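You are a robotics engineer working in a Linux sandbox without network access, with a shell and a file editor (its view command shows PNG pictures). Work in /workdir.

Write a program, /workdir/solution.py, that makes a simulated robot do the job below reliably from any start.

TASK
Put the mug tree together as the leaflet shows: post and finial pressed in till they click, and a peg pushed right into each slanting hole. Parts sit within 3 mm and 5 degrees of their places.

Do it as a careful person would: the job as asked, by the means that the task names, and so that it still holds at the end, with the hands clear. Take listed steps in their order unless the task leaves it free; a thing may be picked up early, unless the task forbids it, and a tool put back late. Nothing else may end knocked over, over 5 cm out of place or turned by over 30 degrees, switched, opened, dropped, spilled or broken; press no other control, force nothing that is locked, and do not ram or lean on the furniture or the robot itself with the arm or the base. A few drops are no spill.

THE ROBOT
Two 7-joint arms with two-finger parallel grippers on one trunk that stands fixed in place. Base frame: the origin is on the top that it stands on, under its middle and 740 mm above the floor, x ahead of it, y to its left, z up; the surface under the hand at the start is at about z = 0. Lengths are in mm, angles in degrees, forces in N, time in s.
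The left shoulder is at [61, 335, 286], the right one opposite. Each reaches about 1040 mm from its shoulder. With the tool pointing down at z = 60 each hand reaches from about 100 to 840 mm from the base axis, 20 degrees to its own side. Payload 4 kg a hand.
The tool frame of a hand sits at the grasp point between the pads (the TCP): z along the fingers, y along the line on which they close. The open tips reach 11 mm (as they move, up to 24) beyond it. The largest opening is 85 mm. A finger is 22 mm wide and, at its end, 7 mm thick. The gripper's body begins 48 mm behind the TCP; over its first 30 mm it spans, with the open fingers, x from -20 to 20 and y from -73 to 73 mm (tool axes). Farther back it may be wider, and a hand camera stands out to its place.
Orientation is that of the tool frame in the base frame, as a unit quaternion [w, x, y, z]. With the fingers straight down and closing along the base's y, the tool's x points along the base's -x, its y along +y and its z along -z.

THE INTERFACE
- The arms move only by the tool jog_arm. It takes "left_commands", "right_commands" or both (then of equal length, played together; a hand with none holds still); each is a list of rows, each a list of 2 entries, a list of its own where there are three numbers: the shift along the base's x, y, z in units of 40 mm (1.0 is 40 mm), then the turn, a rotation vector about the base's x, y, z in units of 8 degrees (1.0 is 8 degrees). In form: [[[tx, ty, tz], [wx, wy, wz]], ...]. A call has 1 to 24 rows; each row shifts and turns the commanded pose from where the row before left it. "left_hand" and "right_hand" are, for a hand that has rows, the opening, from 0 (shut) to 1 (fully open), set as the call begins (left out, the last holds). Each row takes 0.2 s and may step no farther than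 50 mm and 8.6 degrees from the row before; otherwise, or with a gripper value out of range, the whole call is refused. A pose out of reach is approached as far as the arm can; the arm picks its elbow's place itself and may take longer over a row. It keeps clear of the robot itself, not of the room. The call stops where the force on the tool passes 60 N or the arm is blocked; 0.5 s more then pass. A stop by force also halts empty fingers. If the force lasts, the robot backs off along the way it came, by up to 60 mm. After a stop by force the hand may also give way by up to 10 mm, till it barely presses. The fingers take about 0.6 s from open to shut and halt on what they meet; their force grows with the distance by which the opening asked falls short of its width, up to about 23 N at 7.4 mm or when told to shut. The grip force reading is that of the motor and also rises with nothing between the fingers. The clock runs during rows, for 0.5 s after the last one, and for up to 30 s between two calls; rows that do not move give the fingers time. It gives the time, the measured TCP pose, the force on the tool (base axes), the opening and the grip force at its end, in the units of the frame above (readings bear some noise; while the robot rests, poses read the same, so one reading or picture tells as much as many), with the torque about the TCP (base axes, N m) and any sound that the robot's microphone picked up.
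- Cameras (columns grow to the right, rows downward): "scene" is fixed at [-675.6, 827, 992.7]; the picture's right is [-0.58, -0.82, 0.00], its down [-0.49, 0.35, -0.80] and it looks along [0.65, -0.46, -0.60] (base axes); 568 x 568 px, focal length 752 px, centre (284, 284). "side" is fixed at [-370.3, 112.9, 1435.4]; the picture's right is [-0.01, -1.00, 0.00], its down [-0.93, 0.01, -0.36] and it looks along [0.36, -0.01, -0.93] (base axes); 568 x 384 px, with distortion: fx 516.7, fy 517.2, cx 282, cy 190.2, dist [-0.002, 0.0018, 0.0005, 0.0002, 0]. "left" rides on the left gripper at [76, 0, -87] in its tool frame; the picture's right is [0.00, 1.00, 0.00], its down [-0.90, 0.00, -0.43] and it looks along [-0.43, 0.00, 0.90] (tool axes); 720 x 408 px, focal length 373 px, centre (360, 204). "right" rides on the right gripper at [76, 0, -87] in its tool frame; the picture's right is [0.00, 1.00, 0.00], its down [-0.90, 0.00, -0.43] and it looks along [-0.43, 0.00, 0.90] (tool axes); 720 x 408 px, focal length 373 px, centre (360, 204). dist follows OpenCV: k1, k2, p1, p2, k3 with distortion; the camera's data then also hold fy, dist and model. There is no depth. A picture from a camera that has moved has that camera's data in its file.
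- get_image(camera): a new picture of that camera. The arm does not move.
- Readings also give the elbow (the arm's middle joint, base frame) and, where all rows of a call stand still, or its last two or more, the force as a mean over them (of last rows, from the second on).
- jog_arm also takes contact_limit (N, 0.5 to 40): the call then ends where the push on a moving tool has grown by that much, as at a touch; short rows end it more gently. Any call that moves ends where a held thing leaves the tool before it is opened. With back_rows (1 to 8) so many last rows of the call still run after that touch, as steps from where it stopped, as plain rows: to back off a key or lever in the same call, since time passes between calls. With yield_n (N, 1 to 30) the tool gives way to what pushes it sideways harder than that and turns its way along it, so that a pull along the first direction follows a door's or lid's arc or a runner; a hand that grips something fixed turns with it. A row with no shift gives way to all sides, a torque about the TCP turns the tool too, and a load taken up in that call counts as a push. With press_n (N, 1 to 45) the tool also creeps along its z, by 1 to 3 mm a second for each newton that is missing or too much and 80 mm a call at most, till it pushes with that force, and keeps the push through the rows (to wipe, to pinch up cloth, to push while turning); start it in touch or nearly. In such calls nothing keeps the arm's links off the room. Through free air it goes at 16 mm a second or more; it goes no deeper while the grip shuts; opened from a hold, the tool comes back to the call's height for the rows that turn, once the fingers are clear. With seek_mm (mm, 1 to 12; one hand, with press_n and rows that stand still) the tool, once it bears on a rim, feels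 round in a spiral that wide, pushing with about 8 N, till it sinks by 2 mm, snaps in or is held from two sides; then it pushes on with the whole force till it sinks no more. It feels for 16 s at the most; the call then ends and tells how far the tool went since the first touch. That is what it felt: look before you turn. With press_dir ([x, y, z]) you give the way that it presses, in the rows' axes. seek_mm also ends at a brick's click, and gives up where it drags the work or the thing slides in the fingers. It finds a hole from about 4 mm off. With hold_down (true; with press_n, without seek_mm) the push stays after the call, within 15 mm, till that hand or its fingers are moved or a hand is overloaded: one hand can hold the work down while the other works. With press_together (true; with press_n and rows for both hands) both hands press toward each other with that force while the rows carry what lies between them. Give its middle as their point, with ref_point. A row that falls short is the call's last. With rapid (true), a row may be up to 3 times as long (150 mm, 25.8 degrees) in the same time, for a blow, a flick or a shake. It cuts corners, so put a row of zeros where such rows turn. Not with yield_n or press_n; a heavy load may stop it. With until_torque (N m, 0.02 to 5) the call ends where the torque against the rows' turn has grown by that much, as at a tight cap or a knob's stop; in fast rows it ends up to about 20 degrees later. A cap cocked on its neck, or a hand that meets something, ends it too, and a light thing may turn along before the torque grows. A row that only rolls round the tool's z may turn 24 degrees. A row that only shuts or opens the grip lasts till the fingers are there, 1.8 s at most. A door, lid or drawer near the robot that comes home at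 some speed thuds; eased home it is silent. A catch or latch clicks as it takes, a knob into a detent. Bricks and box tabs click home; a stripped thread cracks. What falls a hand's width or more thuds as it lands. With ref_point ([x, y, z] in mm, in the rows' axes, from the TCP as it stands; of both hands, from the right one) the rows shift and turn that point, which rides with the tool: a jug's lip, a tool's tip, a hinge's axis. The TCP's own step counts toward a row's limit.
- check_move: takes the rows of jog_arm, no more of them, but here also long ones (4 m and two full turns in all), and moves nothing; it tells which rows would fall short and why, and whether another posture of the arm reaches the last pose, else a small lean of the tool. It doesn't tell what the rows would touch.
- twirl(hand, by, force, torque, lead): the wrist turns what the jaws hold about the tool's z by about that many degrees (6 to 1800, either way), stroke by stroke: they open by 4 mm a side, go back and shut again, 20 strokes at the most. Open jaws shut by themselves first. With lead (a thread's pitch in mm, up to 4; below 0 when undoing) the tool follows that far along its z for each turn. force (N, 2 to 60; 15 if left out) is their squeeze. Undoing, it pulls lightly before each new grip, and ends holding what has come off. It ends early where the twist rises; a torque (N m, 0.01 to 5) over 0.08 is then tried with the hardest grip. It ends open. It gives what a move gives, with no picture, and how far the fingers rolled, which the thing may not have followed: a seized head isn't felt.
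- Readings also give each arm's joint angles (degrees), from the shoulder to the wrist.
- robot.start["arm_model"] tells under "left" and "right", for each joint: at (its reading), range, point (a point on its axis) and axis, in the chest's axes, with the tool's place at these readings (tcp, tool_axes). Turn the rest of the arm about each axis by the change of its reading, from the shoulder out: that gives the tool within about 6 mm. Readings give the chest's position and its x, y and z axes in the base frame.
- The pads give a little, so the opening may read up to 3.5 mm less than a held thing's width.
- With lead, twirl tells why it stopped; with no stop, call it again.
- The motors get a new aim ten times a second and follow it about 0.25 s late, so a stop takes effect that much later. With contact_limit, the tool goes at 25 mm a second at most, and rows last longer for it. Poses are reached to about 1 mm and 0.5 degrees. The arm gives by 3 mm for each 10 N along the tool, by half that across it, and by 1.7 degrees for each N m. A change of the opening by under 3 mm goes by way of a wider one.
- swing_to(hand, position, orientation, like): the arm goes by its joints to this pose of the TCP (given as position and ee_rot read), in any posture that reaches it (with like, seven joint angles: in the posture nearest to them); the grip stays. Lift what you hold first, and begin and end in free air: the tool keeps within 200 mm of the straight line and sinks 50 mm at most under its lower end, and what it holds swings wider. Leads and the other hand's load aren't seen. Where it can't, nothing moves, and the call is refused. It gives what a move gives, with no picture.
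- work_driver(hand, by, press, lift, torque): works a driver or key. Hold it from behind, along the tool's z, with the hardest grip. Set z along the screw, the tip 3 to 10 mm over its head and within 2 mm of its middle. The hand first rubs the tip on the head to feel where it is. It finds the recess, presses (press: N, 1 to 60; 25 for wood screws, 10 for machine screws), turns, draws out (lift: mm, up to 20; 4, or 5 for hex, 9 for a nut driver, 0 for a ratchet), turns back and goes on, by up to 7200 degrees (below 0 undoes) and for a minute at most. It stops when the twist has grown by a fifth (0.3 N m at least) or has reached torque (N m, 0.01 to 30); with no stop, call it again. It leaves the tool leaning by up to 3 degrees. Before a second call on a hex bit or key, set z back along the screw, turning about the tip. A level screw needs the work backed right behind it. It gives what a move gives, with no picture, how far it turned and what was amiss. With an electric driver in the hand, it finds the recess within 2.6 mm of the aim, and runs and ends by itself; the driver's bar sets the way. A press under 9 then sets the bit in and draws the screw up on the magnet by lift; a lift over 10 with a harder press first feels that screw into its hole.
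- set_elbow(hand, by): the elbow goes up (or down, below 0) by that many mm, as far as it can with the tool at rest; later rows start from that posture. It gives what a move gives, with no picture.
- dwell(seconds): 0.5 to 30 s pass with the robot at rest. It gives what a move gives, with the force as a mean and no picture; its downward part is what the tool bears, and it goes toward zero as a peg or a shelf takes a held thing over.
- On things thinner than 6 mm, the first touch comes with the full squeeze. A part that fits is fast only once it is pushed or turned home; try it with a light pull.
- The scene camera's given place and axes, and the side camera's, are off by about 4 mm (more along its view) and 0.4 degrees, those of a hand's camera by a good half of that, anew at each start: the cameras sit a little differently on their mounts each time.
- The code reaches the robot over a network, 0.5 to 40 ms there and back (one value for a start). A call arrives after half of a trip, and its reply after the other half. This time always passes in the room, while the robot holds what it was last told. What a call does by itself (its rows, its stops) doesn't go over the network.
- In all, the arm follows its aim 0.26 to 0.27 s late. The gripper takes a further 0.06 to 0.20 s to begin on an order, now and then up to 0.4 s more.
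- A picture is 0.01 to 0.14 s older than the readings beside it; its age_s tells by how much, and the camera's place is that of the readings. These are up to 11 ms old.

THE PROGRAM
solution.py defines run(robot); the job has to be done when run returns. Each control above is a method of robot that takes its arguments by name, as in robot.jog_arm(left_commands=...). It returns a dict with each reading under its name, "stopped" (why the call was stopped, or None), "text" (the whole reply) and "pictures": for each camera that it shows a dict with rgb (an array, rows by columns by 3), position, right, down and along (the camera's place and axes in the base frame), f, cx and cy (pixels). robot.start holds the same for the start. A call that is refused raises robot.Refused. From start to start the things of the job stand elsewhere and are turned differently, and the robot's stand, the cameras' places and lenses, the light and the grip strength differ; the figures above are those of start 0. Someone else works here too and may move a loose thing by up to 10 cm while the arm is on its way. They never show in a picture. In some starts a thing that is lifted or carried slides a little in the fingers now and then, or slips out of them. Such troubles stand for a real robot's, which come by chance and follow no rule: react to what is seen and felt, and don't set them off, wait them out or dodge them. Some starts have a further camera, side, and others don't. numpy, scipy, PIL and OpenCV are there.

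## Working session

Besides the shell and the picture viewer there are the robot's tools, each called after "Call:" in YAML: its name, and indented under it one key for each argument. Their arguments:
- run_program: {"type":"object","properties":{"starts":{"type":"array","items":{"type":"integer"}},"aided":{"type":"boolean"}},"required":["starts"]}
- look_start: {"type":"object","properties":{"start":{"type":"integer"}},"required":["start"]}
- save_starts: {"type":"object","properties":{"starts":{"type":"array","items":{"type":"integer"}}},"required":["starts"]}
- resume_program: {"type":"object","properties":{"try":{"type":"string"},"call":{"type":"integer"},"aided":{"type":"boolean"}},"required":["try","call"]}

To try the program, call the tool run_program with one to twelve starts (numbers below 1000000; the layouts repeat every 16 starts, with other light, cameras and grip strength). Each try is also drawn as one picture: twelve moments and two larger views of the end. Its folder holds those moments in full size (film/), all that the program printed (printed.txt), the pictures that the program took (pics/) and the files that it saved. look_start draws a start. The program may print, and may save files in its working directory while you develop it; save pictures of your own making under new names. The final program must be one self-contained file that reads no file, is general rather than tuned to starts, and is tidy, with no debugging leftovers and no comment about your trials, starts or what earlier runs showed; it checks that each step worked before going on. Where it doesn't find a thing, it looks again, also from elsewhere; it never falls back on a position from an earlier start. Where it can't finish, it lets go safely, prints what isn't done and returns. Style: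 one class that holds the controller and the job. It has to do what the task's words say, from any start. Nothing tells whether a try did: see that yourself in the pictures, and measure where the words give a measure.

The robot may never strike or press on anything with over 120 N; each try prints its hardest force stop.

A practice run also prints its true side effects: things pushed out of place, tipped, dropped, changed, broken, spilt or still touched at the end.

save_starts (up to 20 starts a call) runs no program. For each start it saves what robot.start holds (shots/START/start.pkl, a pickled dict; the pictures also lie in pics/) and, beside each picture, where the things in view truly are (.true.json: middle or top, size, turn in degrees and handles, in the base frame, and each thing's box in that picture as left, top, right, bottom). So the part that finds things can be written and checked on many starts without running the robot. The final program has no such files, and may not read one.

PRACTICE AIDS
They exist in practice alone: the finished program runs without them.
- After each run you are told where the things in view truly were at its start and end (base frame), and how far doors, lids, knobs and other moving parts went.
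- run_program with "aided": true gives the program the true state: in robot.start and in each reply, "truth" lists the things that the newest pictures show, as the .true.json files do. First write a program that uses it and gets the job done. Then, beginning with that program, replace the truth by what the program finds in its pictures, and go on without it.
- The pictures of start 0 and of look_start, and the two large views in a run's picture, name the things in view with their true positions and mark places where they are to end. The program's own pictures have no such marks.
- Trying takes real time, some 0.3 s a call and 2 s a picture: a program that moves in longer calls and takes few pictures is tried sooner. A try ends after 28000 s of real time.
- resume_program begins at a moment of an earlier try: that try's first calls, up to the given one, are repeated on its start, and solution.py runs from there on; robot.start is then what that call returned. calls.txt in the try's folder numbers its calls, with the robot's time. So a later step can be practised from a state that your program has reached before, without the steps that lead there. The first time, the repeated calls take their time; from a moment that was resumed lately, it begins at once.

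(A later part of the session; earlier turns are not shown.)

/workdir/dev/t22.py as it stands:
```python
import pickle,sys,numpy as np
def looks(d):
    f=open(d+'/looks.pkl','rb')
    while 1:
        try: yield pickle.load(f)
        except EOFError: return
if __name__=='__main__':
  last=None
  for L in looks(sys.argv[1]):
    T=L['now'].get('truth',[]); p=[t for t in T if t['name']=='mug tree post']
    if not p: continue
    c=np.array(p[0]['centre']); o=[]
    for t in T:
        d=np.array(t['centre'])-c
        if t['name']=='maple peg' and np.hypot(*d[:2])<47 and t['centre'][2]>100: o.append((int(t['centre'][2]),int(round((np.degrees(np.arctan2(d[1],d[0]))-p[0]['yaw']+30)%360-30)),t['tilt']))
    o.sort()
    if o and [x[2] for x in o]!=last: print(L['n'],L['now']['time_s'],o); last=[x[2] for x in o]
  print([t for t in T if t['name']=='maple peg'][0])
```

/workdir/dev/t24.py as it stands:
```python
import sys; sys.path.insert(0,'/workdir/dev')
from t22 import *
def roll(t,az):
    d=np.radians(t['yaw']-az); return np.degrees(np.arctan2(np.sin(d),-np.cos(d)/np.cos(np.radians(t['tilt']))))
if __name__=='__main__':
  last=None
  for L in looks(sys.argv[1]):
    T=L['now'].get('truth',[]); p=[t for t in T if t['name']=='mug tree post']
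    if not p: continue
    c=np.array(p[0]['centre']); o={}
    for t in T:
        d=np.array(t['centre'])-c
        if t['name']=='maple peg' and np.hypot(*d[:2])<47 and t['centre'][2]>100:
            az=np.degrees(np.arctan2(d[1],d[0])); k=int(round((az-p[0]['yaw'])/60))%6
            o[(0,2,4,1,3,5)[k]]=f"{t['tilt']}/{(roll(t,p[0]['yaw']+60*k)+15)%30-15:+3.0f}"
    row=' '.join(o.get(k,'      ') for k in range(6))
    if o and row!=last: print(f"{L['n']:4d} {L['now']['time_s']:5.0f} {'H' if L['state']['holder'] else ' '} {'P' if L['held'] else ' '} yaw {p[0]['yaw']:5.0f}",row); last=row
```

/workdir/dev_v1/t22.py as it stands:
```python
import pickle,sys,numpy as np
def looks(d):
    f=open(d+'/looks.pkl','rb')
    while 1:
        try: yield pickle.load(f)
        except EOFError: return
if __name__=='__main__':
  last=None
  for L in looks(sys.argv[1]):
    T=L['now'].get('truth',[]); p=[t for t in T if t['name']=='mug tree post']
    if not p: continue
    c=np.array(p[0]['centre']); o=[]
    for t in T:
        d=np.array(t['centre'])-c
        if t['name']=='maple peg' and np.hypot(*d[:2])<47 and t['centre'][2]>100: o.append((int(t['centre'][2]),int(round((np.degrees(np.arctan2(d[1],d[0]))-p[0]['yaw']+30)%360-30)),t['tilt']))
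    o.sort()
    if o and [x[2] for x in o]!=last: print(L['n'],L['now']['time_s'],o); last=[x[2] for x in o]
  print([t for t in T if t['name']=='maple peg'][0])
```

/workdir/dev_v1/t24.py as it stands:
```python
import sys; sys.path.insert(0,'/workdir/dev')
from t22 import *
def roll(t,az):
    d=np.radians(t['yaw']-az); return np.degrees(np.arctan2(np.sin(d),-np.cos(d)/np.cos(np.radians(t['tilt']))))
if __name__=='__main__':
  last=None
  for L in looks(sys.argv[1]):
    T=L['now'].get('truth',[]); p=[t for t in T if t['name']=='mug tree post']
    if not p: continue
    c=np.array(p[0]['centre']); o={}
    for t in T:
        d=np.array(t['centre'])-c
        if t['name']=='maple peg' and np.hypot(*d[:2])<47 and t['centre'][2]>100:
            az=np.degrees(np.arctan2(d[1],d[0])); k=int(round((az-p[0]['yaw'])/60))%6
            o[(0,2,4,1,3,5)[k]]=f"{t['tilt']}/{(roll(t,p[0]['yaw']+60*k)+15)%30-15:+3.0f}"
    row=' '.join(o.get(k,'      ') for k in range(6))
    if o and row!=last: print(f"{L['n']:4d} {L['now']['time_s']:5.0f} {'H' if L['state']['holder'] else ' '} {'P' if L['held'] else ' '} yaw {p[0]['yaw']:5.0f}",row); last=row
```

Call:
run_program:
  starts: [0]
  aided: true

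```text
start 0: the program ran to its end; ended at 2587 s after 1651 calls; force stops 0; side effects: none; picture: runs/026_start0/film.png
truly, at the start (base frame, mm): mug tree foot middle [175.0, 17.0, 11.0], turned 95.0 degrees; maple peg middle [3.0, 221.0, 45.0], turned -81.0 degrees; maple peg middle [11.0, 167.0, 45.0], turned -81.0 degrees; maple peg middle [57.0, 229.0, 45.0], turned -81.0 degrees; maple peg middle [65.0, 176.0, 45.0], turned -81.0 degrees; maple peg middle [111.0, 238.0, 45.0], turned -81.0 degrees; maple peg middle [120.0, 184.0, 45.0], turned -81.0 degrees; mug tree post middle [232.0, -262.0, 120.0], turned 161.0 degrees; maple finial middle [0.0, -144.0, 24.0], turned -46.0 degrees; leaflet middle [447.0, 570.0, 133.0], turned -90.0 degrees; leaflet middle [427.0, -17.0, 133.0], turned -83.0 degrees; yellow pen blank middle [255.0, 420.0, 40.0], turned -90.0 degrees; end bushing middle [207.0, 420.0, 27.0], turned -90.0 degrees; purple pen blank middle [255.0, 720.0, 44.0], turned -90.0 degrees; right peg board middle [183.0, 420.0, 20.0], turned -90.0 degrees; black spacer middle [159.0, 420.0, 25.0], turned -90.0 degrees
truly, at the end (base frame, mm): mug tree foot middle [189.0, 8.0, 11.0], turned 56.0 degrees; maple peg middle [226.0, 31.0, 219.0], turned -115.0 degrees; maple peg middle [151.0, -13.0, 219.0], turned -38.0 degrees; maple peg middle [225.0, -16.0, 165.0], turned -58.0 degrees; maple peg middle [152.0, 31.0, 165.0], turned -114.0 degrees; maple peg middle [187.0, -35.0, 111.0], turned 25.0 degrees; maple peg middle [189.0, 51.0, 111.0], turned -172.0 degrees; mug tree post middle [189.0, 8.0, 126.0], turned 90.0 degrees; maple finial middle [189.0, 8.0, 260.0], turned -103.0 degrees; yellow pen blank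 middle [255.0, 420.0, 40.0], turned -90.0 degrees; end bushing middle [207.0, 420.0, 27.0], turned -90.0 degrees; leaflet middle [447.0, 570.0, 133.0], turned -90.0 degrees; knurled mandrel nut middle [198.0, 345.0, 8.0], turned -90.0 degrees; black spacer middle [159.0, 420.0, 25.0], turned -90.0 degrees; right peg board middle [183.0, 420.0, 20.0], turned -90.0 degrees
Looking again, since the left arm would not swing: it found no way there; nothing moved.
Looking again, since no loose part is to be found for the upper peg 2.
Looking again, since the peg is not where it was.
Looking again, since the upper peg 1 will not go in.
Not done: lower peg 1, middle peg 1, middle peg 2.
```

```bash
cd /workdir; grep -v '^    ' runs/026_start0/log.txt | grep -v '  fit\|  best\|  cand' | cut -c1-200 | head -230
```

```text
> survey call 2 t=2.1
< survey cpu 15.9
> carry_out post call 42 t=98.2
> fetch post call 42 t=98.2
> offer right post call 54 t=123.0
  tip [-0.74 -0.64 30.13] lean [ 0.19 -0.01] tree tilt [ 0.   -0.01]
  tip [ 1.14 -0.7   4.45] lean [-0.06  0.24] tree tilt [-0.02  0.02]
> press right post call 70 t=142.7
> inspect call 86 t=164.6
< carry_out cpu 7.5
> carry_out lower peg 1 call 94 t=181.8
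> turn_tree call 94 t=181.8
  effort [inf]
  effort [ inf 2.59 1.3  1.5  1.28 1.3   inf 1.93  inf 1.47 1.34 1.43]
> inspect call 105 t=202.5
> fetch lower peg 1 call 114 t=219.2
> offer right lower peg 1 call 126 t=237.2
  tip [-0.17  0.02 29.31] lean [-0.36  0.24] tree tilt [-0.   -0.01]
  tip [ 0.2  -0.02  5.13] lean [ 0.31 -0.11] tree tilt [ 0.02 -0.03]
> slide right lower peg 1 call 138 t=251.2
  tip [-0.29 -0.18 -3.54] lean [-0.15 -0.  ] tree tilt [ 0.05 -0.13]
  tip [ -0.16  -0.16 -17.74] lean [-0.07  0.16] tree tilt [-0.06 -0.23]
> let_settle right lower peg 1 call 146 t=258.2
  in_hole lower peg 1 [ 0.3 -0.4  0.8] [-3.5 -1.3] sag 3.53 askew 3.78 sd [0.23 0.27] TRUE tilt 59 roll 8
  tip [  0.06  -0.17 -16.49] lean [-2.97 -1.23] tree tilt [-0.02 -0.14]
> slide right lower peg 1 call 154 t=263.9
  tip [ -0.28   0.05 -17.29] lean [-1.16 -0.4 ] tree tilt [ 0.04 -0.01]
> let_settle right lower peg 1 call 158 t=269.5
  in_hole lower peg 1 [0.3 0.2 0.6] [-3.1 -0.8] sag 3.15 askew 3.26 sd [0.18 0.33] TRUE tilt 58 roll -4
< carry_out cpu 16.1
> carry_out lower peg 2 call 168 t=285.6
> turn_tree call 168 t=285.6
  effort [1.18]
> fetch lower peg 2 call 168 t=285.6
> offer right lower peg 2 call 180 t=304.3
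  tip [-0.45 -0.87 28.81] lean [ 1.44 -0.86] tree tilt [-0.08  0.03]
  tip [ 0.38 -0.39  4.59] lean [0.02 0.58] tree tilt [-0.1   0.01]
> slide right lower peg 2 call 193 t=327.1
  tip [ 0.06  0.21 -4.22] lean [ 0.61 -0.4 ] tree tilt [-0.17 -0.01]
  tip [ -0.65   0.09 -17.67] lean [ 0.03 -0.26] tree tilt [-0.15 -0.01]
> let_settle right lower peg 2 call 201 t=334.3
  in_hole lower peg 2 [-0.2  0.8  0.2] [-3.  1.] sag 3.04 askew 3.20 sd [0.26 0.32] TRUE tilt 58 roll -2
< carry_out cpu 8.1
> carry_out middle peg 1 call 210 t=346.9
> turn_tree call 210 t=346.9
  effort [1.1]
> fetch middle peg 1 call 210 t=346.9
> offer left middle peg 1 call 224 t=365.8
  tip [ 3.87  0.85 32.56] lean [-1.63  0.18] tree tilt [-0.01  0.03]
  tip [1.   0.11 5.99] lean [0.3  0.05] tree tilt [-0.02  0.05]
> slide left middle peg 1 call 239 t=390.2
  tip [-0.65 -0.08 -3.48] lean [ 0.76 -0.7 ] tree tilt [0.02 0.17]
  tip [ -0.39  -0.08 -16.99] lean [-1.09 -0.35] tree tilt [0.05 0.08]
> let_settle left middle peg 1 call 247 t=397.3
  in_hole middle peg 1 [0.5 0.  0.6] [-4.4 -0.1] sag 4.44 askew 4.44 sd [0.15 0.4 ] TRUE tilt 58 roll 0
  tip [  1.09  -0.1  -16.68] lean [-5.07 -0.26] tree tilt [-0.01  0.05]
> slide left middle peg 1 call 255 t=402.7
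  tip [ -0.29   1.21 -17.72] lean [1.48 4.71] tree tilt [ 0.07 -0.01]
> let_settle left middle peg 1 call 259 t=408.0
  in_hole middle peg 1 [0.4 1.1 0.1] [-3.   5.4] sag 3.16 askew 4.47 sd [0.19 0.32] TRUE tilt 59 roll 9
< carry_out cpu 10.0
> carry_out middle peg 2 call 269 t=424.1
> turn_tree call 269 t=424.1
  effort [1.06]
> fetch middle peg 2 call 269 t=424.1
> offer right middle peg 2 call 284 t=444.0
  tip [ 2.17 -2.04 32.14] lean [-0.27 -6.48] tree tilt [0.01 0.06]
  tip [0.26 0.43 5.16] lean [-0.39 -0.07] tree tilt [0.01 0.02]
> slide right middle peg 2 call 295 t=458.8
  tip [ 0.31 -0.22 -3.86] lean [ 0.16 -0.47] tree tilt [0.01 0.03]
  tip [ -0.3    0.31 -16.9 ] lean [-0.05 -0.35] tree tilt [-0.11  0.02]
> let_settle right middle peg 2 call 303 t=465.8
  in_hole middle peg 2 [ 0.6 -0.4  0.5] [-5.  -1.3] sag 4.97 askew 5.13 sd [0.35 0.19] TRUE tilt 60 roll -14
  tip [  0.03   0.59 -16.7 ] lean [-2.42 -3.37] tree tilt [-0.02  0.08]
> slide right middle peg 2 call 311 t=471.1
  tip [  0.42   0.13 -16.91] lean [-0.28 -0.07] tree tilt [0.02 0.04]
> let_settle right middle peg 2 call 315 t=476.3
  in_hole middle peg 2 [0.  0.  0.9] [-4.1 -1.8] sag 4.16 askew 4.53 sd [0.25 0.2 ] TRUE tilt 59 roll 9
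  tip [  0.47   0.38 -15.27] lean [-4.84 -4.37] tree tilt [0.05 0.02]
> slide right middle peg 2 call 323 t=481.4
  tip [ -0.06   0.45 -16.82] lean [-0.13 -0.61] tree tilt [-0.04 -0.1 ]
> let_settle right middle peg 2 call 327 t=485.5
  in_hole middle peg 2 [ 0.2 -0.2  0.9] [-3.6 -1.2] sag 3.58 askew 3.79 sd [0.23 0.22] TRUE tilt 58 roll 1
  tip [  0.23   0.2  -16.88] lean [-2.75 -2.38] tree tilt [-0.03 -0.08]
> slide right middle peg 2 call 335 t=491.2
  tip [ -0.15  -0.24 -17.78] lean [-0.38 -0.22] tree tilt [-0.06 -0.24]
> let_settle right middle peg 2 call 339 t=496.8
  in_hole middle peg 2 [0.4 0.3 0.5] [-4.8 -0.8] sag 4.84 askew 4.90 sd [0.2  0.22] TRUE tilt 60 roll -15
< carry_out cpu 11.9
> carry_out upper peg 1 call 348 t=512.1
> turn_tree call 348 t=512.1
  effort [1.18]
> fetch upper peg 1 call 348 t=512.1
> offer right upper peg 1 call 362 t=532.2
  tip [-3.58  2.32 29.27] lean [ 3.53 -2.49] tree tilt [-0.09  0.1 ]
  tip [-0.29 -0.32  3.66] lean [ 0.4  -1.04] tree tilt [-0.03  0.1 ]
> slide right upper peg 1 call 376 t=555.9
  tip [-1.39  1.03 -3.24] lean [0.28 0.13] tree tilt [-0.1   0.21]
  tip [ -1.05   0.96 -18.17] lean [0.2  0.83] tree tilt [-0.1   0.18]
> let_settle right upper peg 1 call 384 t=563.0
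  in_hole upper peg 1 [0.3 0.8 0. ] [-3.2  2.6] sag 3.21 askew 4.15 sd [0.23 0.25] TRUE tilt 58 roll 0
< carry_out cpu 8.4
> carry_out upper peg 2 call 394 t=577.4
> turn_tree call 394 t=577.4
  effort [0.94]
> fetch upper peg 2 call 394 t=577.4
> offer left upper peg 2 call 407 t=602.2
FAILED offer the left arm would not swing: it found no way there; nothing moved
< carry_out cpu 6.5
> survey call 409 t=611.4
> inspect call 424 t=648.1
  in_hole lower peg 1 [-0.1 -0.1  0.6] [-4.3  1.6] sag 4.30 askew 4.58 sd [0.42 0.29] TRUE tilt 60 roll 14
  in_hole lower peg 2 [ 0.3 -0.1  0.5] [-4.7  2. ] sag 4.69 askew 5.09 sd [0.21 0.14] TRUE tilt 60 roll 13
  in_hole middle peg 1 [ 0.7  0.1 -0.3] [-4.7 -1.3] sag 4.74 askew 4.92 sd [0.17 0.16] TRUE tilt 60 roll -14
  in_hole middle peg 2 [ 0.1 -0.4  0.7] [-4.9 -0.3] sag 4.92 askew 4.93 sd [0.39 0.21] TRUE tilt 60 roll 14
  in_hole upper peg 1 [ 0.5 -0.3  0.1] [-3.4  1.6] sag 3.36 askew 3.73 sd [0.26 0.13] TRUE tilt 58 roll 1
< survey cpu 21.6
> carry_out lower peg 2 call 452 t=729.2
> put_back left call 452 t=729.2
> fetch lower peg 2 call 457 t=753.8
  tip [  0.03  -0.17 -17.35] lean [-4.25  2.57] tree tilt [-0.07  0.04]
> slide right lower peg 2 call 475 t=788.2
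  tip [ -0.41   0.56 -17.91] lean [ 0.11 -0.53] tree tilt [-0.15  0.  ]
> let_settle right lower peg 2 call 479 t=793.4
  in_hole lower peg 2 [-0.1  0.4 -0.2] [-3.4  1.1] sag 3.37 askew 3.56 sd [0.26 0.36] TRUE tilt 58 roll -4
< carry_out cpu 11.6
> carry_out middle peg 1 call 489 t=807.0
> fetch middle peg 1 call 489 t=807.0
  tip [  0.65   0.31 -16.25] lean [-4.44  1.63] tree tilt [0.03 0.22]
> slide left middle peg 1 call 504 t=831.2
  tip [ -0.36   0.77 -18.1 ] lean [-0.54 -3.12] tree tilt [0.03 0.27]
> let_settle left middle peg 1 call 508 t=836.1
  in_hole middle peg 1 [ 0.5  0.6 -0.3] [-2.9 -1.9] sag 2.92 askew 3.50 sd [0.23 0.27] TRUE tilt 59 roll -4
< carry_out cpu 3.2
> carry_out middle peg 2 call 518 t=852.6
> fetch middle peg 2 call 518 t=852.6
  tip [  2.12   0.29 -17.16] lean [-7.72 -2.82] tree tilt [-0.04  0.18]
> slide left middle peg 2 call 533 t=881.1
  tip [ -0.03   0.56 -17.73] lean [1.94 6.82] tree tilt [-0.29 -0.1 ]
> let_settle left middle peg 2 call 537 t=886.7
  in_hole middle peg 2 [0.2 0.1 0.8] [-3.2  7.2] sag 3.53 askew 4.99 sd [0.16 0.46] TRUE tilt 59 roll 2
  tip [  0.97   1.18 -16.8 ] lean [-3.75 13.27] tree tilt [-0.01  0.15]
> slide left middle peg 2 call 545 t=891.8
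  tip [  0.26   1.67 -17.76] lean [0.14 5.98] tree tilt [0.17 0.17]
> let_settle left middle peg 2 call 549 t=897.1
  in_hole middle peg 2 [0.3 0.9 1. ] [-5.   7.9] sag 5.32 askew 7.52 sd [0.19 0.36] TRUE tilt 60 roll -14
  tip [  0.32   1.09 -16.42] lean [-4.52  6.75] tree tilt [0.37 0.17]
> slide left middle peg 2 call 557 t=902.2
  tip [  0.67   0.12 -17.08] lean [-1.73 -2.75] tree tilt [0.09 0.23]
> let_settle left middle peg 2 call 561 t=906.2
  in_hole middle peg 2 [ 0.2 -0.3  0.9] [-5.1 -1.5] sag 5.13 askew 5.34 sd [0.17 0.28] TRUE tilt 60 roll -13
  tip [  0.06   0.69 -17.18] lean [-4.61 -2.29] tree tilt [0.12 0.21]
> slide left middle peg 2 call 569 t=911.4
  tip [ -1.1    0.14 -16.81] lean [1.09 0.7 ] tree tilt [0.01 0.16]
> let_settle left middle peg 2 call 573 t=917.4
  in_hole middle peg 2 [ 0.3 -0.1  0.6] [-3.9  1. ] sag 3.90 askew 4.03 sd [0.22 0.24] TRUE tilt 59 roll -5
< carry_out cpu 7.4
> carry_out upper peg 2 call 582 t=931.1
> turn_tree call 582 t=931.1
  effort [1.27]
> fetch upper peg 2 call 582 t=931.1
FAILED fetch no loose part is to be found for the upper peg 2
< carry_out cpu 0.1
> survey call 582 t=931.1
> inspect call 610 t=982.9
  in_hole lower peg 1 [ 0.5 -0.1  0.6] [-4.7  1.5] sag 4.77 askew 5.00 sd [0.23 0.15] TRUE tilt 60 roll 13
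  in_hole lower peg 2 [0.6 0.1 0.7] [-4.8  1.4] sag 4.76 askew 4.95 sd [0.32 0.15] TRUE tilt 60 roll 15
  in_hole middle peg 1 [ 0.4 -0.8  0.3] [-4.8 -0.9] sag 4.78 askew 4.87 sd [0.23 0.18] TRUE tilt 60 roll -14
  in_hole middle peg 2 [ 0.3 -0.2  0.6] [-3.7  0.8] sag 3.72 askew 3.80 sd [0.23 0.18] TRUE tilt 59 roll -5
  in_hole upper peg 1 [ 0.5 -0.2  0. ] [-4.7 -0.5] sag 4.67 askew 4.70 sd [0.2  0.16] TRUE tilt 60 roll -14
< survey cpu 39.2
> carry_out lower peg 1 call 658 t=1100.9
> fetch lower peg 1 call 658 t=1100.9
  tip [  0.12  -0.19 -16.76] lean [-4.53  1.69] tree tilt [0.1 0. ]
> slide right lower peg 1 call 673 t=1137.1
  tip [ -0.8    0.26 -17.  ] lean [0.53 0.25] tree tilt [0.09 0.08]
> let_settle right lower peg 1 call 677 t=1142.3
  in_hole lower peg 1 [-0.4  0.2 -0.3] [-3. -0.] sag 3.03 askew 3.03 sd [0.14 0.31] TRUE tilt 58 roll 0
< carry_out cpu 5.1
> carry_out lower peg 2 call 688 t=1163.9
> fetch lower peg 2 call 688 t=1163.9
  tip [  0.45  -0.05 -17.21] lean [-4.66  2.02] tree tilt [0.03 0.08]
> slide right lower peg 2 call 701 t=1181.6
  tip [ -0.32   0.64 -17.6 ] lean [ 0.64 -0.58] tree tilt [0.03 0.09]
> let_settle right lower peg 2 call 705 t=1186.7
  in_hole lower peg 2 [-0.1 -0.  -0.2] [-3.4  1.1] sag 3.41 askew 3.59 sd [0.22 0.28] TRUE tilt 59 roll -8
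< carry_out cpu 2.1
> carry_out middle peg 1 call 714 t=1199.2
> fetch middle peg 1 call 714 t=1199.2
  tip [  0.32   0.46 -16.78] lean [-4.68 -2.06] tree tilt [-0.    0.14]
> slide left middle peg 1 call 730 t=1224.4
  tip [ -0.16   0.73 -17.03] lean [-0.65  4.  ] tree tilt [-0.07  0.24]
> let_settle left middle peg 1 call 734 t=1229.7
  in_hole middle peg 1 [ 0.5  0.2 -0.3] [-3.1  5.4] sag 3.30 askew 4.67 sd [0.25 0.28] TRUE tilt 58 roll -5
< carry_out cpu 2.7
> carry_out upper peg 2 call 744 t=1244.7
> turn_tree call 744 t=1244.7
  effort [1.54]
> fetch upper peg 2 call 744 t=1244.7
> offer left upper peg 2 call 759 t=1272.5
  tip [-1.38 -4.5  30.41] lean [ 1.88 -2.64] tree tilt [0.02 0.  ]
  tip [0.57 1.38 4.72] lean [-0.6   0.12] tree tilt [0.02 0.03]
> slide left upper peg 2 call 775 t=1291.3
  tip [-0.29 -1.39 -5.52] lean [ 0.35 -2.04] tree tilt [0.11 0.03]
  tip [ -0.54  -1.05 -17.57] lean [ 0.58 -0.91] tree tilt [0.09 0.01]
> let_settle left upper peg 2 call 783 t=1298.1
  in_hole upper peg 2 [ 0.6 -0.8  0.2] [-4.6 -2.9] sag 4.69 askew 5.53 sd [0.22 0.25] TRUE tilt 60 roll 15
  tip [  0.04  -1.09 -17.45] lean [-3.63 -3.78] tree tilt [0.08 0.01]
> slide left upper peg 2 call 791 t=1303.1
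  tip [ -0.13  -0.98 -17.56] lean [-0.31 -1.65] tree tilt [-0.03 -0.25]
> let_settle left upper peg 2 call 795 t=1308.5
  in_hole upper peg 2 [ 0.5 -0.8  0.1] [-3.3 -2.6] sag 3.34 askew 4.22 sd [0.16 0.26] TRUE tilt 58 roll 0
> inspect call 805 t=1322.8
  in_hole lower peg 1 [0.6 0.2 0.7] [-4.5  7.2] sag 4.79 askew 6.77 sd [0.32 0.15] TRUE tilt 60 roll 14
  in_hole lower peg 2 [0.6 0.7 0.2] [-3.2  5.2] sag 3.33 askew 4.71 sd [0.23 0.14] TRUE tilt 58 roll -1
  in_hole middle peg 1 [ 0.6 -0.   0.2] [-4.5  7.5] sag 4.91 askew 6.94 sd [0.24 0.17] TRUE tilt 60 roll 13
  in_hole middle peg 2 [ 0.7 -0.2 -0.3] [-3.4  6.4] sag 3.63 askew 5.13 sd [0.22 0.17] TRUE tilt 59 roll -6
  in_hole upper peg 1 [0.4 0.5 0.3] [-3.2  6.5] sag 3.54 askew 5.01 sd [0.26 0.15] TRUE tilt 58 roll -0
  in_hole upper peg 2 [ 0.3 -0.   0.1] [-4.5  5.2] sag 4.56 askew 6.45 sd [0.21 0.16] TRUE tilt 60 roll 14
< carry_out cpu 22.8
> carry_out lower peg 1 call 830 t=1385.6
> fetch lower peg 1 call 830 t=1385.6
  tip [  0.07   0.38 -17.74] lean [-4.38  3.91] tree tilt [0.06 0.12]
> slide right lower peg 1 call 843 t=1403.8
  tip [ -0.51   0.67 -16.72] lean [ 1.15 -2.46] tree tilt [0.04 0.19]
> let_settle right lower peg 1 call 847 t=1409.3
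  in_hole lower peg 1 [ 0.   0.4 -0.2] [-3.4 -1.3] sag 3.36 askew 3.60 sd [0.22 0.28] TRUE tilt 58 roll 1
< carry_out cpu 2.1
> carry_out middle peg 1 call 856 t=1422.7
> fetch middle peg 1 call 856 t=1422.7
```

View /workdir/runs/026_start0/film.png

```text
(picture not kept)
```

```bash
cd /workdir && sed -i "s/{'H' if L\['state'\]\['holder'\] else ' '\} //" dev/t24.py && python3 dev/t24.py runs/026_start0 | head -150
```

```text
 145   258 P yaw   144 55/ +1                                   
 149   261   yaw   144 59/ +6                                   
 153   264 P yaw   144 58/ +9                                   
 157   270 P yaw   144 56/ -4                                   
 161   272   yaw   144 58/ -4                                   
 200   334 P yaw   144 59/ -5 56/ -0                            
 204   337   yaw   144 59/ -5 58/ +0                            
 246   397 P yaw   144 59/ -7 58/ +0 57/ +1                     
 250   400   yaw   144 59/ -7 58/ -2 58/ +2                     
 254   403 P yaw   144 59/ -8 58/ -2 58/ +2                     
 258   408 P yaw   144 59/ -9 58/ +0 54/+15                     
 262   411   yaw   143 60/-13 58/ -3 59/ +8                     
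 298   462 P yaw   143 60/-14 58/ -3 59/ +9                     
 302   466 P yaw   143 60/-14 58/ -3 60/+11 55/ -0              
 306   468   yaw   143 60/-14 59/ -4 60/+12 60/+15              
 310   471 P yaw   143 60/-14 59/ -4 60/+12 57/+14              
 314   476 P yaw   143 60/-14 59/ -5 60/+12 55/ -0              
 318   479   yaw   143 60/-14 59/ -5 60/+12 59/ +6              
 322   481 P yaw   144 60/-13 59/ -5 60/+14 60/+12              
 326   486 P yaw   144 60/-13 59/ -7 60/+14 55/ -7              
 330   488   yaw   144 60/-13 59/ -8 60/+14 58/ +0              
 334   491 P yaw   144 60/-13 59/ -9 60/+14 58/ +0              
 338   497 P yaw   144 60/-13 60/-12 60/+14 55/-12              
 342   500   yaw   144 60/-13 60/-13 60/+14 60/+14              
 383   563 P yaw   144 60/-13 60/-13 60/+14 60/+14 55/ +3       
 387   566   yaw   144 60/-13 60/-13 60/+14 60/+14 58/ +6       
 478   793 P yaw   144 60/-13 55/ +0 60/+14 60/+14 58/ +6       
 482   796   yaw   144 60/-13 58/ -2 60/+14 60/+14 58/ +6       
 507   836 P yaw   144 60/-14 59/ -4 56/ -4 60/+14 58/ +6       
 511   839   yaw   144 60/-13 59/ -5 59/ -6 60/+14 58/ +6       
 530   876 P yaw   144 60/-13 59/ -5 59/ -6 60/+12 58/ +6       
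 533   881 P yaw   144 60/-13 59/ -5 59/ -8 60/+12 58/ +6       
 536   887 P yaw   144 60/-13 59/ -8 59/-10 52/ +2 59/ +8       
 540   889   yaw   144 60/-13 59/ -8 59/-12 59/ +4 59/ +8       
 544   892 P yaw   144 60/-13 59/ -9 60/-12 58/ +4 59/ +8       
 548   897 P yaw   152 60/-14 60/-13 60/-14 54/ +8 59/ +8       
 552   900   yaw   152 60/-14 60/-14 60/-14 60/+10 59/+10       
 556   902 P yaw   153 60/-14 60/-14 60/+12 60/+10 59/+12       
 560   906 P yaw   160 60/-14 60/-14 60/+12 56/-11 60/+14       
 564   909   yaw   160 60/-14 60/-14 60/+12 60/+14 60/+14       
 572   917 P yaw   160 60/-14 60/-13 60/+14 55/ +4 60/-14       
 576   920   yaw   160 60/-14 60/-13 60/+14 59/ -3 60/-14       
 673  1137 P yaw   160 60/-14 60/-13 60/+14 59/ -4 60/-14       
 676  1142 P yaw   160 55/ +0 60/-13 60/+14 59/ -6 60/-14       
 680  1145   yaw   160 58/ +0 60/-13 60/+14 59/ -6 60/-14       
 698  1177 P yaw   160 58/ +0 60/-13 60/+14 59/ -8 60/-14       
 701  1182 P yaw   160 58/ +0 60/-13 60/+14 59/ -9 60/-14       
 704  1187 P yaw   160 58/ +0 55/ -1 60/+14 60/-11 60/-14       
 708  1189   yaw   160 58/ +0 59/ -7 60/+14 60/-11 60/-14       
 726  1216 P yaw   160 58/ +0 59/ -8 60/+14 60/-11 60/-14       
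 730  1224 P yaw   160 58/ +0 60/-13 60/+14 60/-11 60/-14       
 733  1230 P yaw   159 58/ +0 60/-13 56/ -0 60/-12 60/-14       
 737  1232   yaw   159 58/ +0 60/-13 58/ -2 60/-12 60/-14       
 782  1298 P yaw   159 58/ +0 60/-13 58/ -2 60/-11 60/-14 55/ +3
 786  1301   yaw   159 58/ +0 60/-13 59/ -2 60/-11 60/-14 60/+14
 790  1303 P yaw   159 58/ +0 60/-13 59/ -2 60/-11 60/-14 60/+12
 794  1308 P yaw   158 58/ +0 60/-13 59/ -2 60/-11 60/-14 56/ +4
 798  1311   yaw   158 58/ +0 60/-13 59/ -2 60/-11 60/-14 58/ +4
 843  1404 P yaw   158 58/ +0 60/-13 59/ -4 60/-11 60/-14 58/ +4
 846  1409 P yaw   158 58/ -2 54/ -0 59/ -8 60/-11 60/-14 58/ +4
 850  1412   yaw   158 58/ -2 58/ -2 60/ -8 60/-11 60/-14 58/ +4
 866  1437 P yaw   158 58/ -2 58/ -2 60/-10 59/-11 60/-14 58/ +4
 873  1451 P yaw   159 58/ -2 58/ -2 60/-10 54/ +0 60/-14 58/ +6
 877  1454   yaw   159 58/ -2 58/ -2 60/-10 58/ -0 60/-14 58/ +6
 885  1462 P yaw   162 58/ -3 58/ -2 60/-10 53/+15 60/-14 59/ +6
 889  1464   yaw   162 58/ -3 58/ -2 60/-10 60/+13 60/-14 59/ +8
 893  1467 P yaw   162 58/ -3 59/ -4 60/-10 60/+12 60/-14 59/ +8
 897  1471 P yaw   162 59/ -5 58/ -3 60/-12 56/-11 60/+14 59/ +6
 901  1474   yaw   162 59/ -5 58/ -3 60/-12 59/-13 60/+14 59/ +8
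 905  1476 P yaw   162 59/ -7 58/ -3 60/-12 59/-13 60/+14 59/ +8
 909  1482 P yaw   162 59/ -7 58/ -3 60/-10 55/ +5 60/-14 59/+12
 913  1484   yaw   162 59/ -7 58/ -3 60/-10 58/ +4 60/-14 60/+14
 934  1523 P yaw   162 59/ -8 58/ -3 60/-10 58/ +4 60/-14 60/+14
 937  1527 P yaw   162 59/ -9 58/ -3 60/-10 59/ +5 60/-14 60/+14
 940  1533 P yaw   162 60/-13 58/ -4 56/ -2 59/ +6 60/-14 60/+14
 944  1535   yaw   162 60/-14 58/ -4 59/ -8 59/ +6 60/-14 60/+14
 963  1573 P yaw   162 60/-14 59/ -5 59/-10 59/ +7 60/-14 60/+14
 967  1582 P yaw   162 60/-14 59/ -7 60/-14 59/+12 60/-14 60/+14
 970  1587 P yaw   160 60/-14 59/ -8 60/-14 59/+14 60/-14 56/ +5
 974  1589   yaw   160 60/-14 59/ -9 60/-12 60/-15 60/+14 60/-12
 978  1592 P yaw   160 60/-14 59/-11 60/-12 60/-15 60/+14 57/+13
 982  1597 P yaw   159 60/-14 60/-14 60/-14 60/+15 60/+14 55/ +1
 986  1600   yaw   159 60/-14 60/-14 60/-14 60/-15 60/+14 60/+12
 990  1603 P yaw   159 60/-14 60/+14 60/-14 60/-15 60/+14 59/+13
 994  1608 P yaw   156 60/-14 60/-14 60/-14 60/-15 60/+14 55/ -3
 998  1611   yaw   156 60/-14 60/-14 60/-12 60/-15 60/+14 59/ -5
1002  1613 P yaw   156 60/-14 60/-14 60/-12 60/-15 60/+14 58/ -6
1006  1618 P yaw   150 60/-14 60/+14 60/-14 60/-15 60/+14 55/+12
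1010  1621   yaw   150 60/-14 60/-14 60/-12 60/-15 60/+14 60/-13
1034  1657 P yaw   149 60/-14 60/-14 60/-14 60/-15 55/+14 60/-13
1038  1660   yaw   149 60/-14 60/-14 60/-12 60/-15 60/-11 60/-13
1042  1662 P yaw   147 60/-14 60/+14 60/-14 60/-15 59/-13 60/-14
1046  1668 P yaw   147 60/-14 60/+14 60/-14 60/-15 54/ -3 60/-14
1050  1670   yaw   147 60/-14 60/+14 60/-14 60/-15 60/-11 60/-14
1054  1673 P yaw   147 60/-14 60/-14 60/-12 60/-15 59/ -9 60/-13
1058  1677 P yaw   150 60/-14 60/-14 60/-12 60/-15 55/-15 60/-13
1062  1680   yaw   150 60/-14 60/-14 60/-12 60/-15 60/+14 60/-13
1066  1683 P yaw   150 60/-14 60/-14 60/-12 60/-15 58/+13 60/-13
1070  1688 P yaw   156 60/-14 60/-14 60/-12 60/-15 56/ -8 60/-13
1074  1691   yaw   156 60/-14 60/-14 60/-12 60/-15 60/-14 60/-13
1117  1786 P yaw   156 60/-14 55/ +0 60/-12 60/-15 60/-14 60/-13
1121  1789   yaw   156 60/-14 59/ -4 60/-12 60/-15 60/-14 60/-13
1139  1825 P yaw   156 60/-13 59/ -4 60/-12 60/-15 60/-14 60/-13
1142  1829 P yaw   156 60/-13 59/ -5 60/-12 60/-15 60/-14 60/-13
1145  1833 P yaw   156 55/ -7 59/ -8 60/-14 60/-15 60/+14 60/-14
1149  1836   yaw   156 59/-13 59/ -9 60/-14 60/-15 60/+14 60/-14
1153  1838 P yaw   156 59/-15 59/-11 60/-14 60/-15 60/+14 60/-14
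1157  1843 P yaw   158 56/ -2 60/-13 60/-14 60/-15 60/+14 60/-13
1161  1846   yaw   158 58/ +0 60/-13 60/-14 60/-15 60/+14 60/-13
1165  1848 P yaw   158 59/ -1 60/-13 60/-14 60/-15 60/+14 60/-13
1169  1852 P yaw   160 55/ +5 60/-14 60/-14 60/-15 60/+14 60/-14
1173  1854   yaw   160 59/ +8 60/-14 60/-14 60/-15 60/+14 60/-13
1177  1857 P yaw   160 59/ +8 60/-14 60/-14 60/+15 60/+14 60/-14
1181  1862 P yaw   164 56/ -9 60/-13 60/-12 60/-15 60/-14 60/-13
1185  1864   yaw   164 60/-14 60/-13 60/-12 60/-15 60/-14 60/-13
1259  2027 P yaw   164 60/+14 60/-13 60/-12 60/-14 60/-14 60/-13
1265  2039 P yaw   163 60/+14 60/-13 60/-14 54/ +1 60/+14 60/-13
1269  2041   yaw   163 60/+14 60/-13 60/-14 58/ +3 60/+14 60/-13
1277  2049 P yaw   165 60/+14 60/-13 60/-12 54/-14 60/-14 60/-13
1281  2052   yaw   165 60/+14 60/-13 60/-12 60/+15 60/-14 60/-13
1289  2058 P yaw   165 60/+14 60/-13 60/-14 55/ -7 60/+14 60/-13
1293  2061   yaw   165 60/+14 60/-13 60/-14 60/+15 60/+14 60/-13
1297  2064 P yaw   165 60/+14 60/-13 60/-14 59/-15 60/-14 60/-13
1301  2069 P yaw   165 60/+14 60/-13 60/-12 55/ +2 60/-14 60/-12
1305  2072   yaw   165 60/+14 60/-13 60/-12 59/ -4 60/-14 60/-12
1322  2099 P yaw   165 60/+14 60/-13 60/-12 59/ -6 59/-13 60/-12
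1325  2105 P yaw   165 60/+14 60/-13 60/-12 59/ -9 59/-13 60/-12
1328  2111 P yaw   164 60/+14 60/-13 60/-14 60/-13 54/ -3 60/-13
1333  2118 P yaw   164 60/+14 60/-13 60/-14 60/-15        60/-13
1344  2128 P yaw   164 60/+12 60/-14 60/-14 60/+15        60/-13
1348  2132 P yaw   165 60/+14 60/-13 60/-12 60/-15 56/ +0 60/-13
1352  2135   yaw   165 60/+14 60/-13 60/-12 60/-15 60/-12 60/-12
1356  2138 P yaw   165 60/+14 60/-13 60/-12 60/-15 57/-10 60/-12
1360  2144 P yaw   167 60/+14 60/-13 60/-12 60/-15 52/ -4 60/-12
1366  2153 P yaw   167 60/+14 60/-13 60/-14 60/+15        60/-13
1398  2183 P yaw   167 61/+14 59/-13 59/-13 60/-14        61/-14
1403  2189 P yaw   167 60/+14 60/-13 60/-14 60/+15        60/-13
1416  2205 P yaw   167 61/+14 59/-13 60/-14 60/-14        61/-12
1421  2211 P yaw   167 60/+14 60/-13 60/-12 60/+15        60/-13
1432  2221 P yaw   169 60/+14 60/-13 60/-12 60/-15        60/-12
1485  2343 P yaw    93 60/+14 60/-13 60/-12 60/+15        60/-13
1516  2405 P yaw    94 60/-14 60/-13 60/-12 60/-15 55/ +2 60/-12
1520  2408   yaw    94 60/-14 60/-13 60/-12 60/-15 58/ +2 60/-12
1528  2415 P yaw    93 60/+14 60/-13 60/-12 60/-15 55/-10 60/-13
1532  2418   yaw    93 60/+14 60/-13 60/-12 60/+15 60/-13 60/-13
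1536  2420 P yaw    93 60/-14 60/-13 60/-12 60/-15 60/-13 60/-12
1540  2425 P yaw    90 60/+14 60/-13 60/-12 60/+15 55/ -5 60/-13
1544  2427   yaw    90 60/+14 60/-13 60/-12 60/+15 60/-13 60/-13
1552  2435 P yaw    90 60/-14 60/-12 59/-12 60/-15 55/ +0 60/-12
1556  2438   yaw    90 60/-14 60/-13 60/-12 60/-15 58/ -3 60/-13
```

```bash
cd /workdir && grep -v '^    ' runs/026_start0/log.txt | grep -v '  fit\|  best\|  cand\|  tip' | cut -c1-200 | tail -n +190 | grep -v '^> slide\|^> let_settle' | head -120
```

```text
  in_hole middle peg 2 [ 0.7  0.6 -0.5] [-3.3 -2.4] sag 3.33 askew 4.12 sd [0.22 0.28] TRUE tilt 59 roll -7
< carry_out cpu 3.5
> carry_out upper peg 1 call 952 t=1553.0
> fetch upper peg 1 call 952 t=1553.0
  in_hole upper peg 1 [ 0.3 -0.4  0.4] [-4.9 -1.4] sag 4.88 askew 5.07 sd [0.23 0.16] TRUE tilt 60 roll -13
  in_hole upper peg 1 [ 0.2 -0.3  0.7] [-4.4 -5.1] sag 4.59 askew 6.49 sd [0.2 0.2] TRUE tilt 60 roll 13
  in_hole upper peg 1 [ 0.2 -0.5  0.3] [-3.4 -5.3] sag 3.59 askew 5.08 sd [0.18 0.22] TRUE tilt 59 roll -8
  in_hole upper peg 1 [ 0.4 -0.6 -0. ] [-4.7 -3.1] sag 4.79 askew 5.69 sd [0.19 0.17] TRUE tilt 60 roll 15
< carry_out cpu 7.6
> carry_out upper peg 2 call 1016 t=1632.8
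> fetch upper peg 2 call 1016 t=1632.8
  in_hole upper peg 2 [ 0.4 -0.5  0. ] [-4.7  1.1] sag 4.72 askew 4.85 sd [0.16 0.21] TRUE tilt 60 roll 13
  in_hole upper peg 2 [ 0.3  0.2 -0.1] [-4.5  4.9] sag 4.69 askew 6.63 sd [0.18 0.15] TRUE tilt 60 roll -15
  in_hole upper peg 2 [ 0.2  0.4 -0.1] [-4.4  4.6] sag 4.56 askew 6.45 sd [0.2  0.15] TRUE tilt 60 roll -15
  in_hole upper peg 2 [ 0.4  0.5 -0. ] [-4.5  6. ] sag 4.69 askew 6.63 sd [0.25 0.13] TRUE tilt 60 roll -14
> inspect call 1081 t=1704.6
  in_hole lower peg 1 [ 0.7 -0.4  0.3] [-4.7 -2.5] sag 4.76 askew 5.36 sd [0.28 0.18] TRUE tilt 60 roll 14
  in_hole lower peg 2 [ 0.4 -0.4  0.7] [-5.  -2.1] sag 5.01 askew 5.44 sd [0.19 0.16] TRUE tilt 60 roll 14
  in_hole middle peg 1 [ 0.6 -0.6  0.2] [-4.7 -4.1] sag 4.89 askew 6.38 sd [0.26 0.16] TRUE tilt 60 roll -15
  in_hole middle peg 2 [ 0.4 -0.   0.3] [-4.7 -1.8] sag 4.68 askew 5.02 sd [0.21 0.14] TRUE tilt 60 roll 14
  in_hole upper peg 1 [ 0.3 -0.4  0.4] [-4.8 -1.6] sag 4.86 askew 5.14 sd [0.24 0.16] TRUE tilt 60 roll 14
  in_hole upper peg 2 [ 0.1 -0.2 -0.3] [-4.5 -3.6] sag 4.49 askew 5.76 sd [0.25 0.16] TRUE tilt 60 roll -14
< carry_out cpu 19.2
> carry_out lower peg 1 call 1101 t=1760.5
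> fetch lower peg 1 call 1101 t=1760.5
  in_hole lower peg 1 [ 0.4 -0.1 -0.4] [-3.4  1.2] sag 3.41 askew 3.62 sd [0.24 0.28] TRUE tilt 59 roll -6
< carry_out cpu 2.8
> carry_out lower peg 2 call 1127 t=1799.1
> fetch lower peg 2 call 1127 t=1799.1
  in_hole lower peg 2 [-0.2  0.6 -0.2] [-3.8  2.6] sag 3.82 askew 4.63 sd [0.14 0.33] TRUE tilt 59 roll -10
  in_hole lower peg 2 [ 0.3  0.5 -0.1] [-3.6  3. ] sag 3.63 askew 4.70 sd [0.15 0.25] TRUE tilt 58 roll 3
  in_hole lower peg 2 [0.2 0.6 0.3] [-4.3  4.1] sag 4.36 askew 6.01 sd [0.18 0.25] TRUE tilt 59 roll 12
  in_hole lower peg 2 [0.2 0.3 0.2] [-4.5 -1. ] sag 4.48 askew 4.59 sd [0.2  0.21] TRUE tilt 60 roll -12
< carry_out cpu 9.0
> carry_out middle peg 2 call 1192 t=1879.5
> fetch middle peg 2 call 1192 t=1879.5
FAILED fetch the peg is not where it was
< carry_out cpu 0.9
> survey call 1201 t=1899.5
> inspect call 1229 t=1954.9
  in_hole lower peg 1 [0.3 0.6 0.7] [-4.5 -0.3] sag 4.53 askew 4.54 sd [0.24 0.14] TRUE tilt 60 roll -12
  in_hole lower peg 2 [0.4 0.3 0.3] [-4.6  3.1] sag 4.62 askew 5.54 sd [0.31 0.17] TRUE tilt 60 roll 14
  in_hole middle peg 1 [0.3 0.1 0.4] [-4.6  2.7] sag 4.61 askew 5.36 sd [0.24 0.15] TRUE tilt 60 roll 13
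  in_hole middle peg 2 [ 0.6 -0.3 -0.1] [-5.   0.4] sag 5.01 askew 5.03 sd [0.22 0.17] TRUE tilt 60 roll -15
  in_hole upper peg 1 [ 0.3 -0.1 -0.1] [-4.7  0.9] sag 4.67 askew 4.76 sd [0.21 0.17] TRUE tilt 60 roll 15
  in_hole upper peg 2 [ 0.   0.2 -0. ] [-4.7  2.7] sag 4.77 askew 5.47 sd [0.28 0.15] TRUE tilt 60 roll 13
< survey cpu 19.1
> carry_out middle peg 2 call 1248 t=2005.2
> fetch middle peg 2 call 1248 t=2005.2
  in_hole middle peg 2 [ 0.9 -0.1 -0.3] [-4.6  2.4] sag 4.62 askew 5.21 sd [0.13 0.39] TRUE tilt 58 roll 3
  in_hole middle peg 2 [-0.2  0.5  0.4] [-4.4  1.6] sag 4.45 askew 4.72 sd [0.15 0.29] TRUE tilt 60 roll -14
  in_hole middle peg 2 [-0.2  0.3  0.4] [-4.4 -0.3] sag 4.38 askew 4.39 sd [0.17 0.24] TRUE tilt 60 roll -15
  in_hole middle peg 2 [ 0.2 -0.2  0.2] [-3.8  2.3] sag 3.80 askew 4.46 sd [0.21 0.23] TRUE tilt 59 roll -7
< carry_out cpu 8.2
> carry_out upper peg 1 call 1311 t=2082.9
> fetch upper peg 1 call 1311 t=2082.9
> draw_out right upper peg 1 call 1329 t=2110.6
> offer right upper peg 1 call 1330 t=2115.8
  in_hole upper peg 1 [ 0.5  0.3 -0.1] [-4.4  2.7] sag 4.50 askew 5.24 sd [0.71 0.42] TRUE tilt 60 roll 15
> draw_out right upper peg 1 call 1361 t=2144.0
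> offer right upper peg 1 call 1362 t=2149.4
> draw_out right upper peg 1 call 1378 t=2163.0
> offer right upper peg 1 call 1379 t=2167.1
> draw_out right upper peg 1 call 1399 t=2183.3
> offer right upper peg 1 call 1400 t=2187.4
> draw_out right upper peg 1 call 1417 t=2205.1
> offer right upper peg 1 call 1418 t=2209.1
> draw_out right upper peg 1 call 1433 t=2220.7
FAILED carry_out the upper peg 1 will not go in
< carry_out cpu 19.3
> survey call 1436 t=2231.1
> inspect call 1451 t=2260.1
  in_hole lower peg 1 [ 0.3 -0.2  0.2] [-4.8 -3.7] sag 4.78 askew 6.06 sd [0.22 0.15] TRUE tilt 60 roll 14
  in_hole lower peg 2 [0.2 0.2 0.3] [-4.8 -1.1] sag 4.88 askew 5.01 sd [0.49 0.19] TRUE tilt 60 roll 13
  in_hole middle peg 1 [0.6 0.2 0.2] [-4.7 -2.3] sag 4.75 askew 5.29 sd [2.6  0.24] TRUE tilt 60 roll 15
  in_hole middle peg 2 [ 0.4 -0.7  0.3] [-5.  -0.3] sag 5.06 askew 5.07 sd [0.2  0.18] TRUE tilt 60 roll 13
  in_hole upper peg 2 [ 0.3 -0.3  0.2] [-5.  -0.7] sag 4.95 askew 5.00 sd [0.31 0.14] TRUE tilt 60 roll 13
< survey cpu 10.8
> carry_out upper peg 1 call 1470 t=2311.1
> turn_tree call 1470 t=2311.1
  effort [inf]
  effort [ inf  inf  inf 2.17  inf  inf  inf  inf  inf 1.54  inf 1.81]
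> inspect call 1481 t=2336.4
  in_hole lower peg 1 [ 0.5  0.3 -0.1] [-4.6  0.8] sag 4.67 askew 4.75 sd [0.36 0.18] TRUE tilt 60 roll 14
  in_hole lower peg 2 [0.3 0.1 1.4] [-6.   0.2] sag 6.04 askew 6.04 sd [0.47 0.38] TRUE tilt 60 roll -13
  in_hole middle peg 1 [ 0.5 -0.2  0.5] [-4.9  2.4] sag 4.96 askew 5.50 sd [0.27 0.22] TRUE tilt 60 roll 14
  in_hole middle peg 2 [ 0.3 -0.1  0.2] [-4.2  3.3] sag 4.30 askew 5.44 sd [0.46 0.34] TRUE tilt 60 roll 13
  in_hole upper peg 2 [ 0.5 -0.1 -0.2] [-4.7  3. ] sag 4.75 askew 5.59 sd [0.37 0.19] TRUE tilt 60 roll 13
> offer right upper peg 1 call 1494 t=2368.0
  in_hole upper peg 1 [ 0.7 -0.3 -0.5] [-3.5 -1.9] sag 3.52 askew 4.00 sd [0.21 0.35] TRUE tilt 58 roll 1
  in_hole upper peg 1 [ 0.6 -0.1 -0.3] [-5.1 -2.7] sag 5.19 askew 5.83 sd [0.17 0.32] TRUE tilt 60 roll 14
  in_hole upper peg 1 [ 0.3 -0.2 -0.1] [-4.7  0.3] sag 4.74 askew 4.75 sd [0.16 0.27] TRUE tilt 60 roll 14
  in_hole upper peg 1 [ 0.4  0.4 -0. ] [-3.6  0.6] sag 3.57 askew 3.62 sd [0.17 0.22] TRUE tilt 58 roll -4
< carry_out cpu 13.9
> carry_out upper peg 2 call 1564 t=2452.7
> fetch upper peg 2 call 1564 t=2452.7
  in_hole upper peg 2 [ 0.2 -0.2  0.6] [-2.5  2.1] sag 2.48 askew 3.25 sd [0.14 0.41] TRUE tilt 59 roll 6
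< carry_out cpu 2.5
> carry_out finial call 1590 t=2486.9
> fetch finial call 1590 t=2486.9
> offer left finial call 1603 t=2506.1
> press left finial call 1617 t=2523.3
> inspect call 1630 t=2542.6
  in_hole lower peg 1 [0.7 0.1 0.1] [-5.   1.4] sag 4.95 askew 5.16 sd [0.24 0.18] TRUE tilt 60 roll 14
  in_hole lower peg 2 [ 0.2  0.3 -0.1] [-4.6 -0.8] sag 4.62 askew 4.68 sd [0.25 0.19] TRUE tilt 60 roll 14
  in_hole middle peg 1 [ 0.1 -0.2  0.2] [-4.8  2.3] sag 4.77 askew 5.28 sd [0.26 0.18] TRUE tilt 60 roll 13
  in_hole middle peg 2 [ 0.4 -0.1 -0. ] [-4.6  1.4] sag 4.71 askew 4.93 sd [0.19 0.15] TRUE tilt 60 roll 13
  in_hole upper peg 1 [ 0.1 -0.3  0.3] [-4.  -2.3] sag 4.05 askew 4.65 sd [0.22 0.19] TRUE tilt 59 roll 11
  in_hole upper peg 2 [ 0.3  0.1 -0. ] [-3.8 -0.3] sag 3.83 askew 3.84 sd [0.2  0.14] TRUE tilt 59 roll -9
  in_hole finial [-0.1  0.2 -0. ] [-0.3  0.1]  sd [0.37 0.36] 
< carry_out cpu 9.5
END ['finial', 'lower peg 2', 'post', 'upper peg 1', 'upper peg 2'] 3688.666289329529 342.545696038 [('foot', [189.0, 8.0, 11.0], 56.0, 0), (' peg', [226.0, 31.0, 219.0], -115.0, 59), (' peg', [151.0,
```

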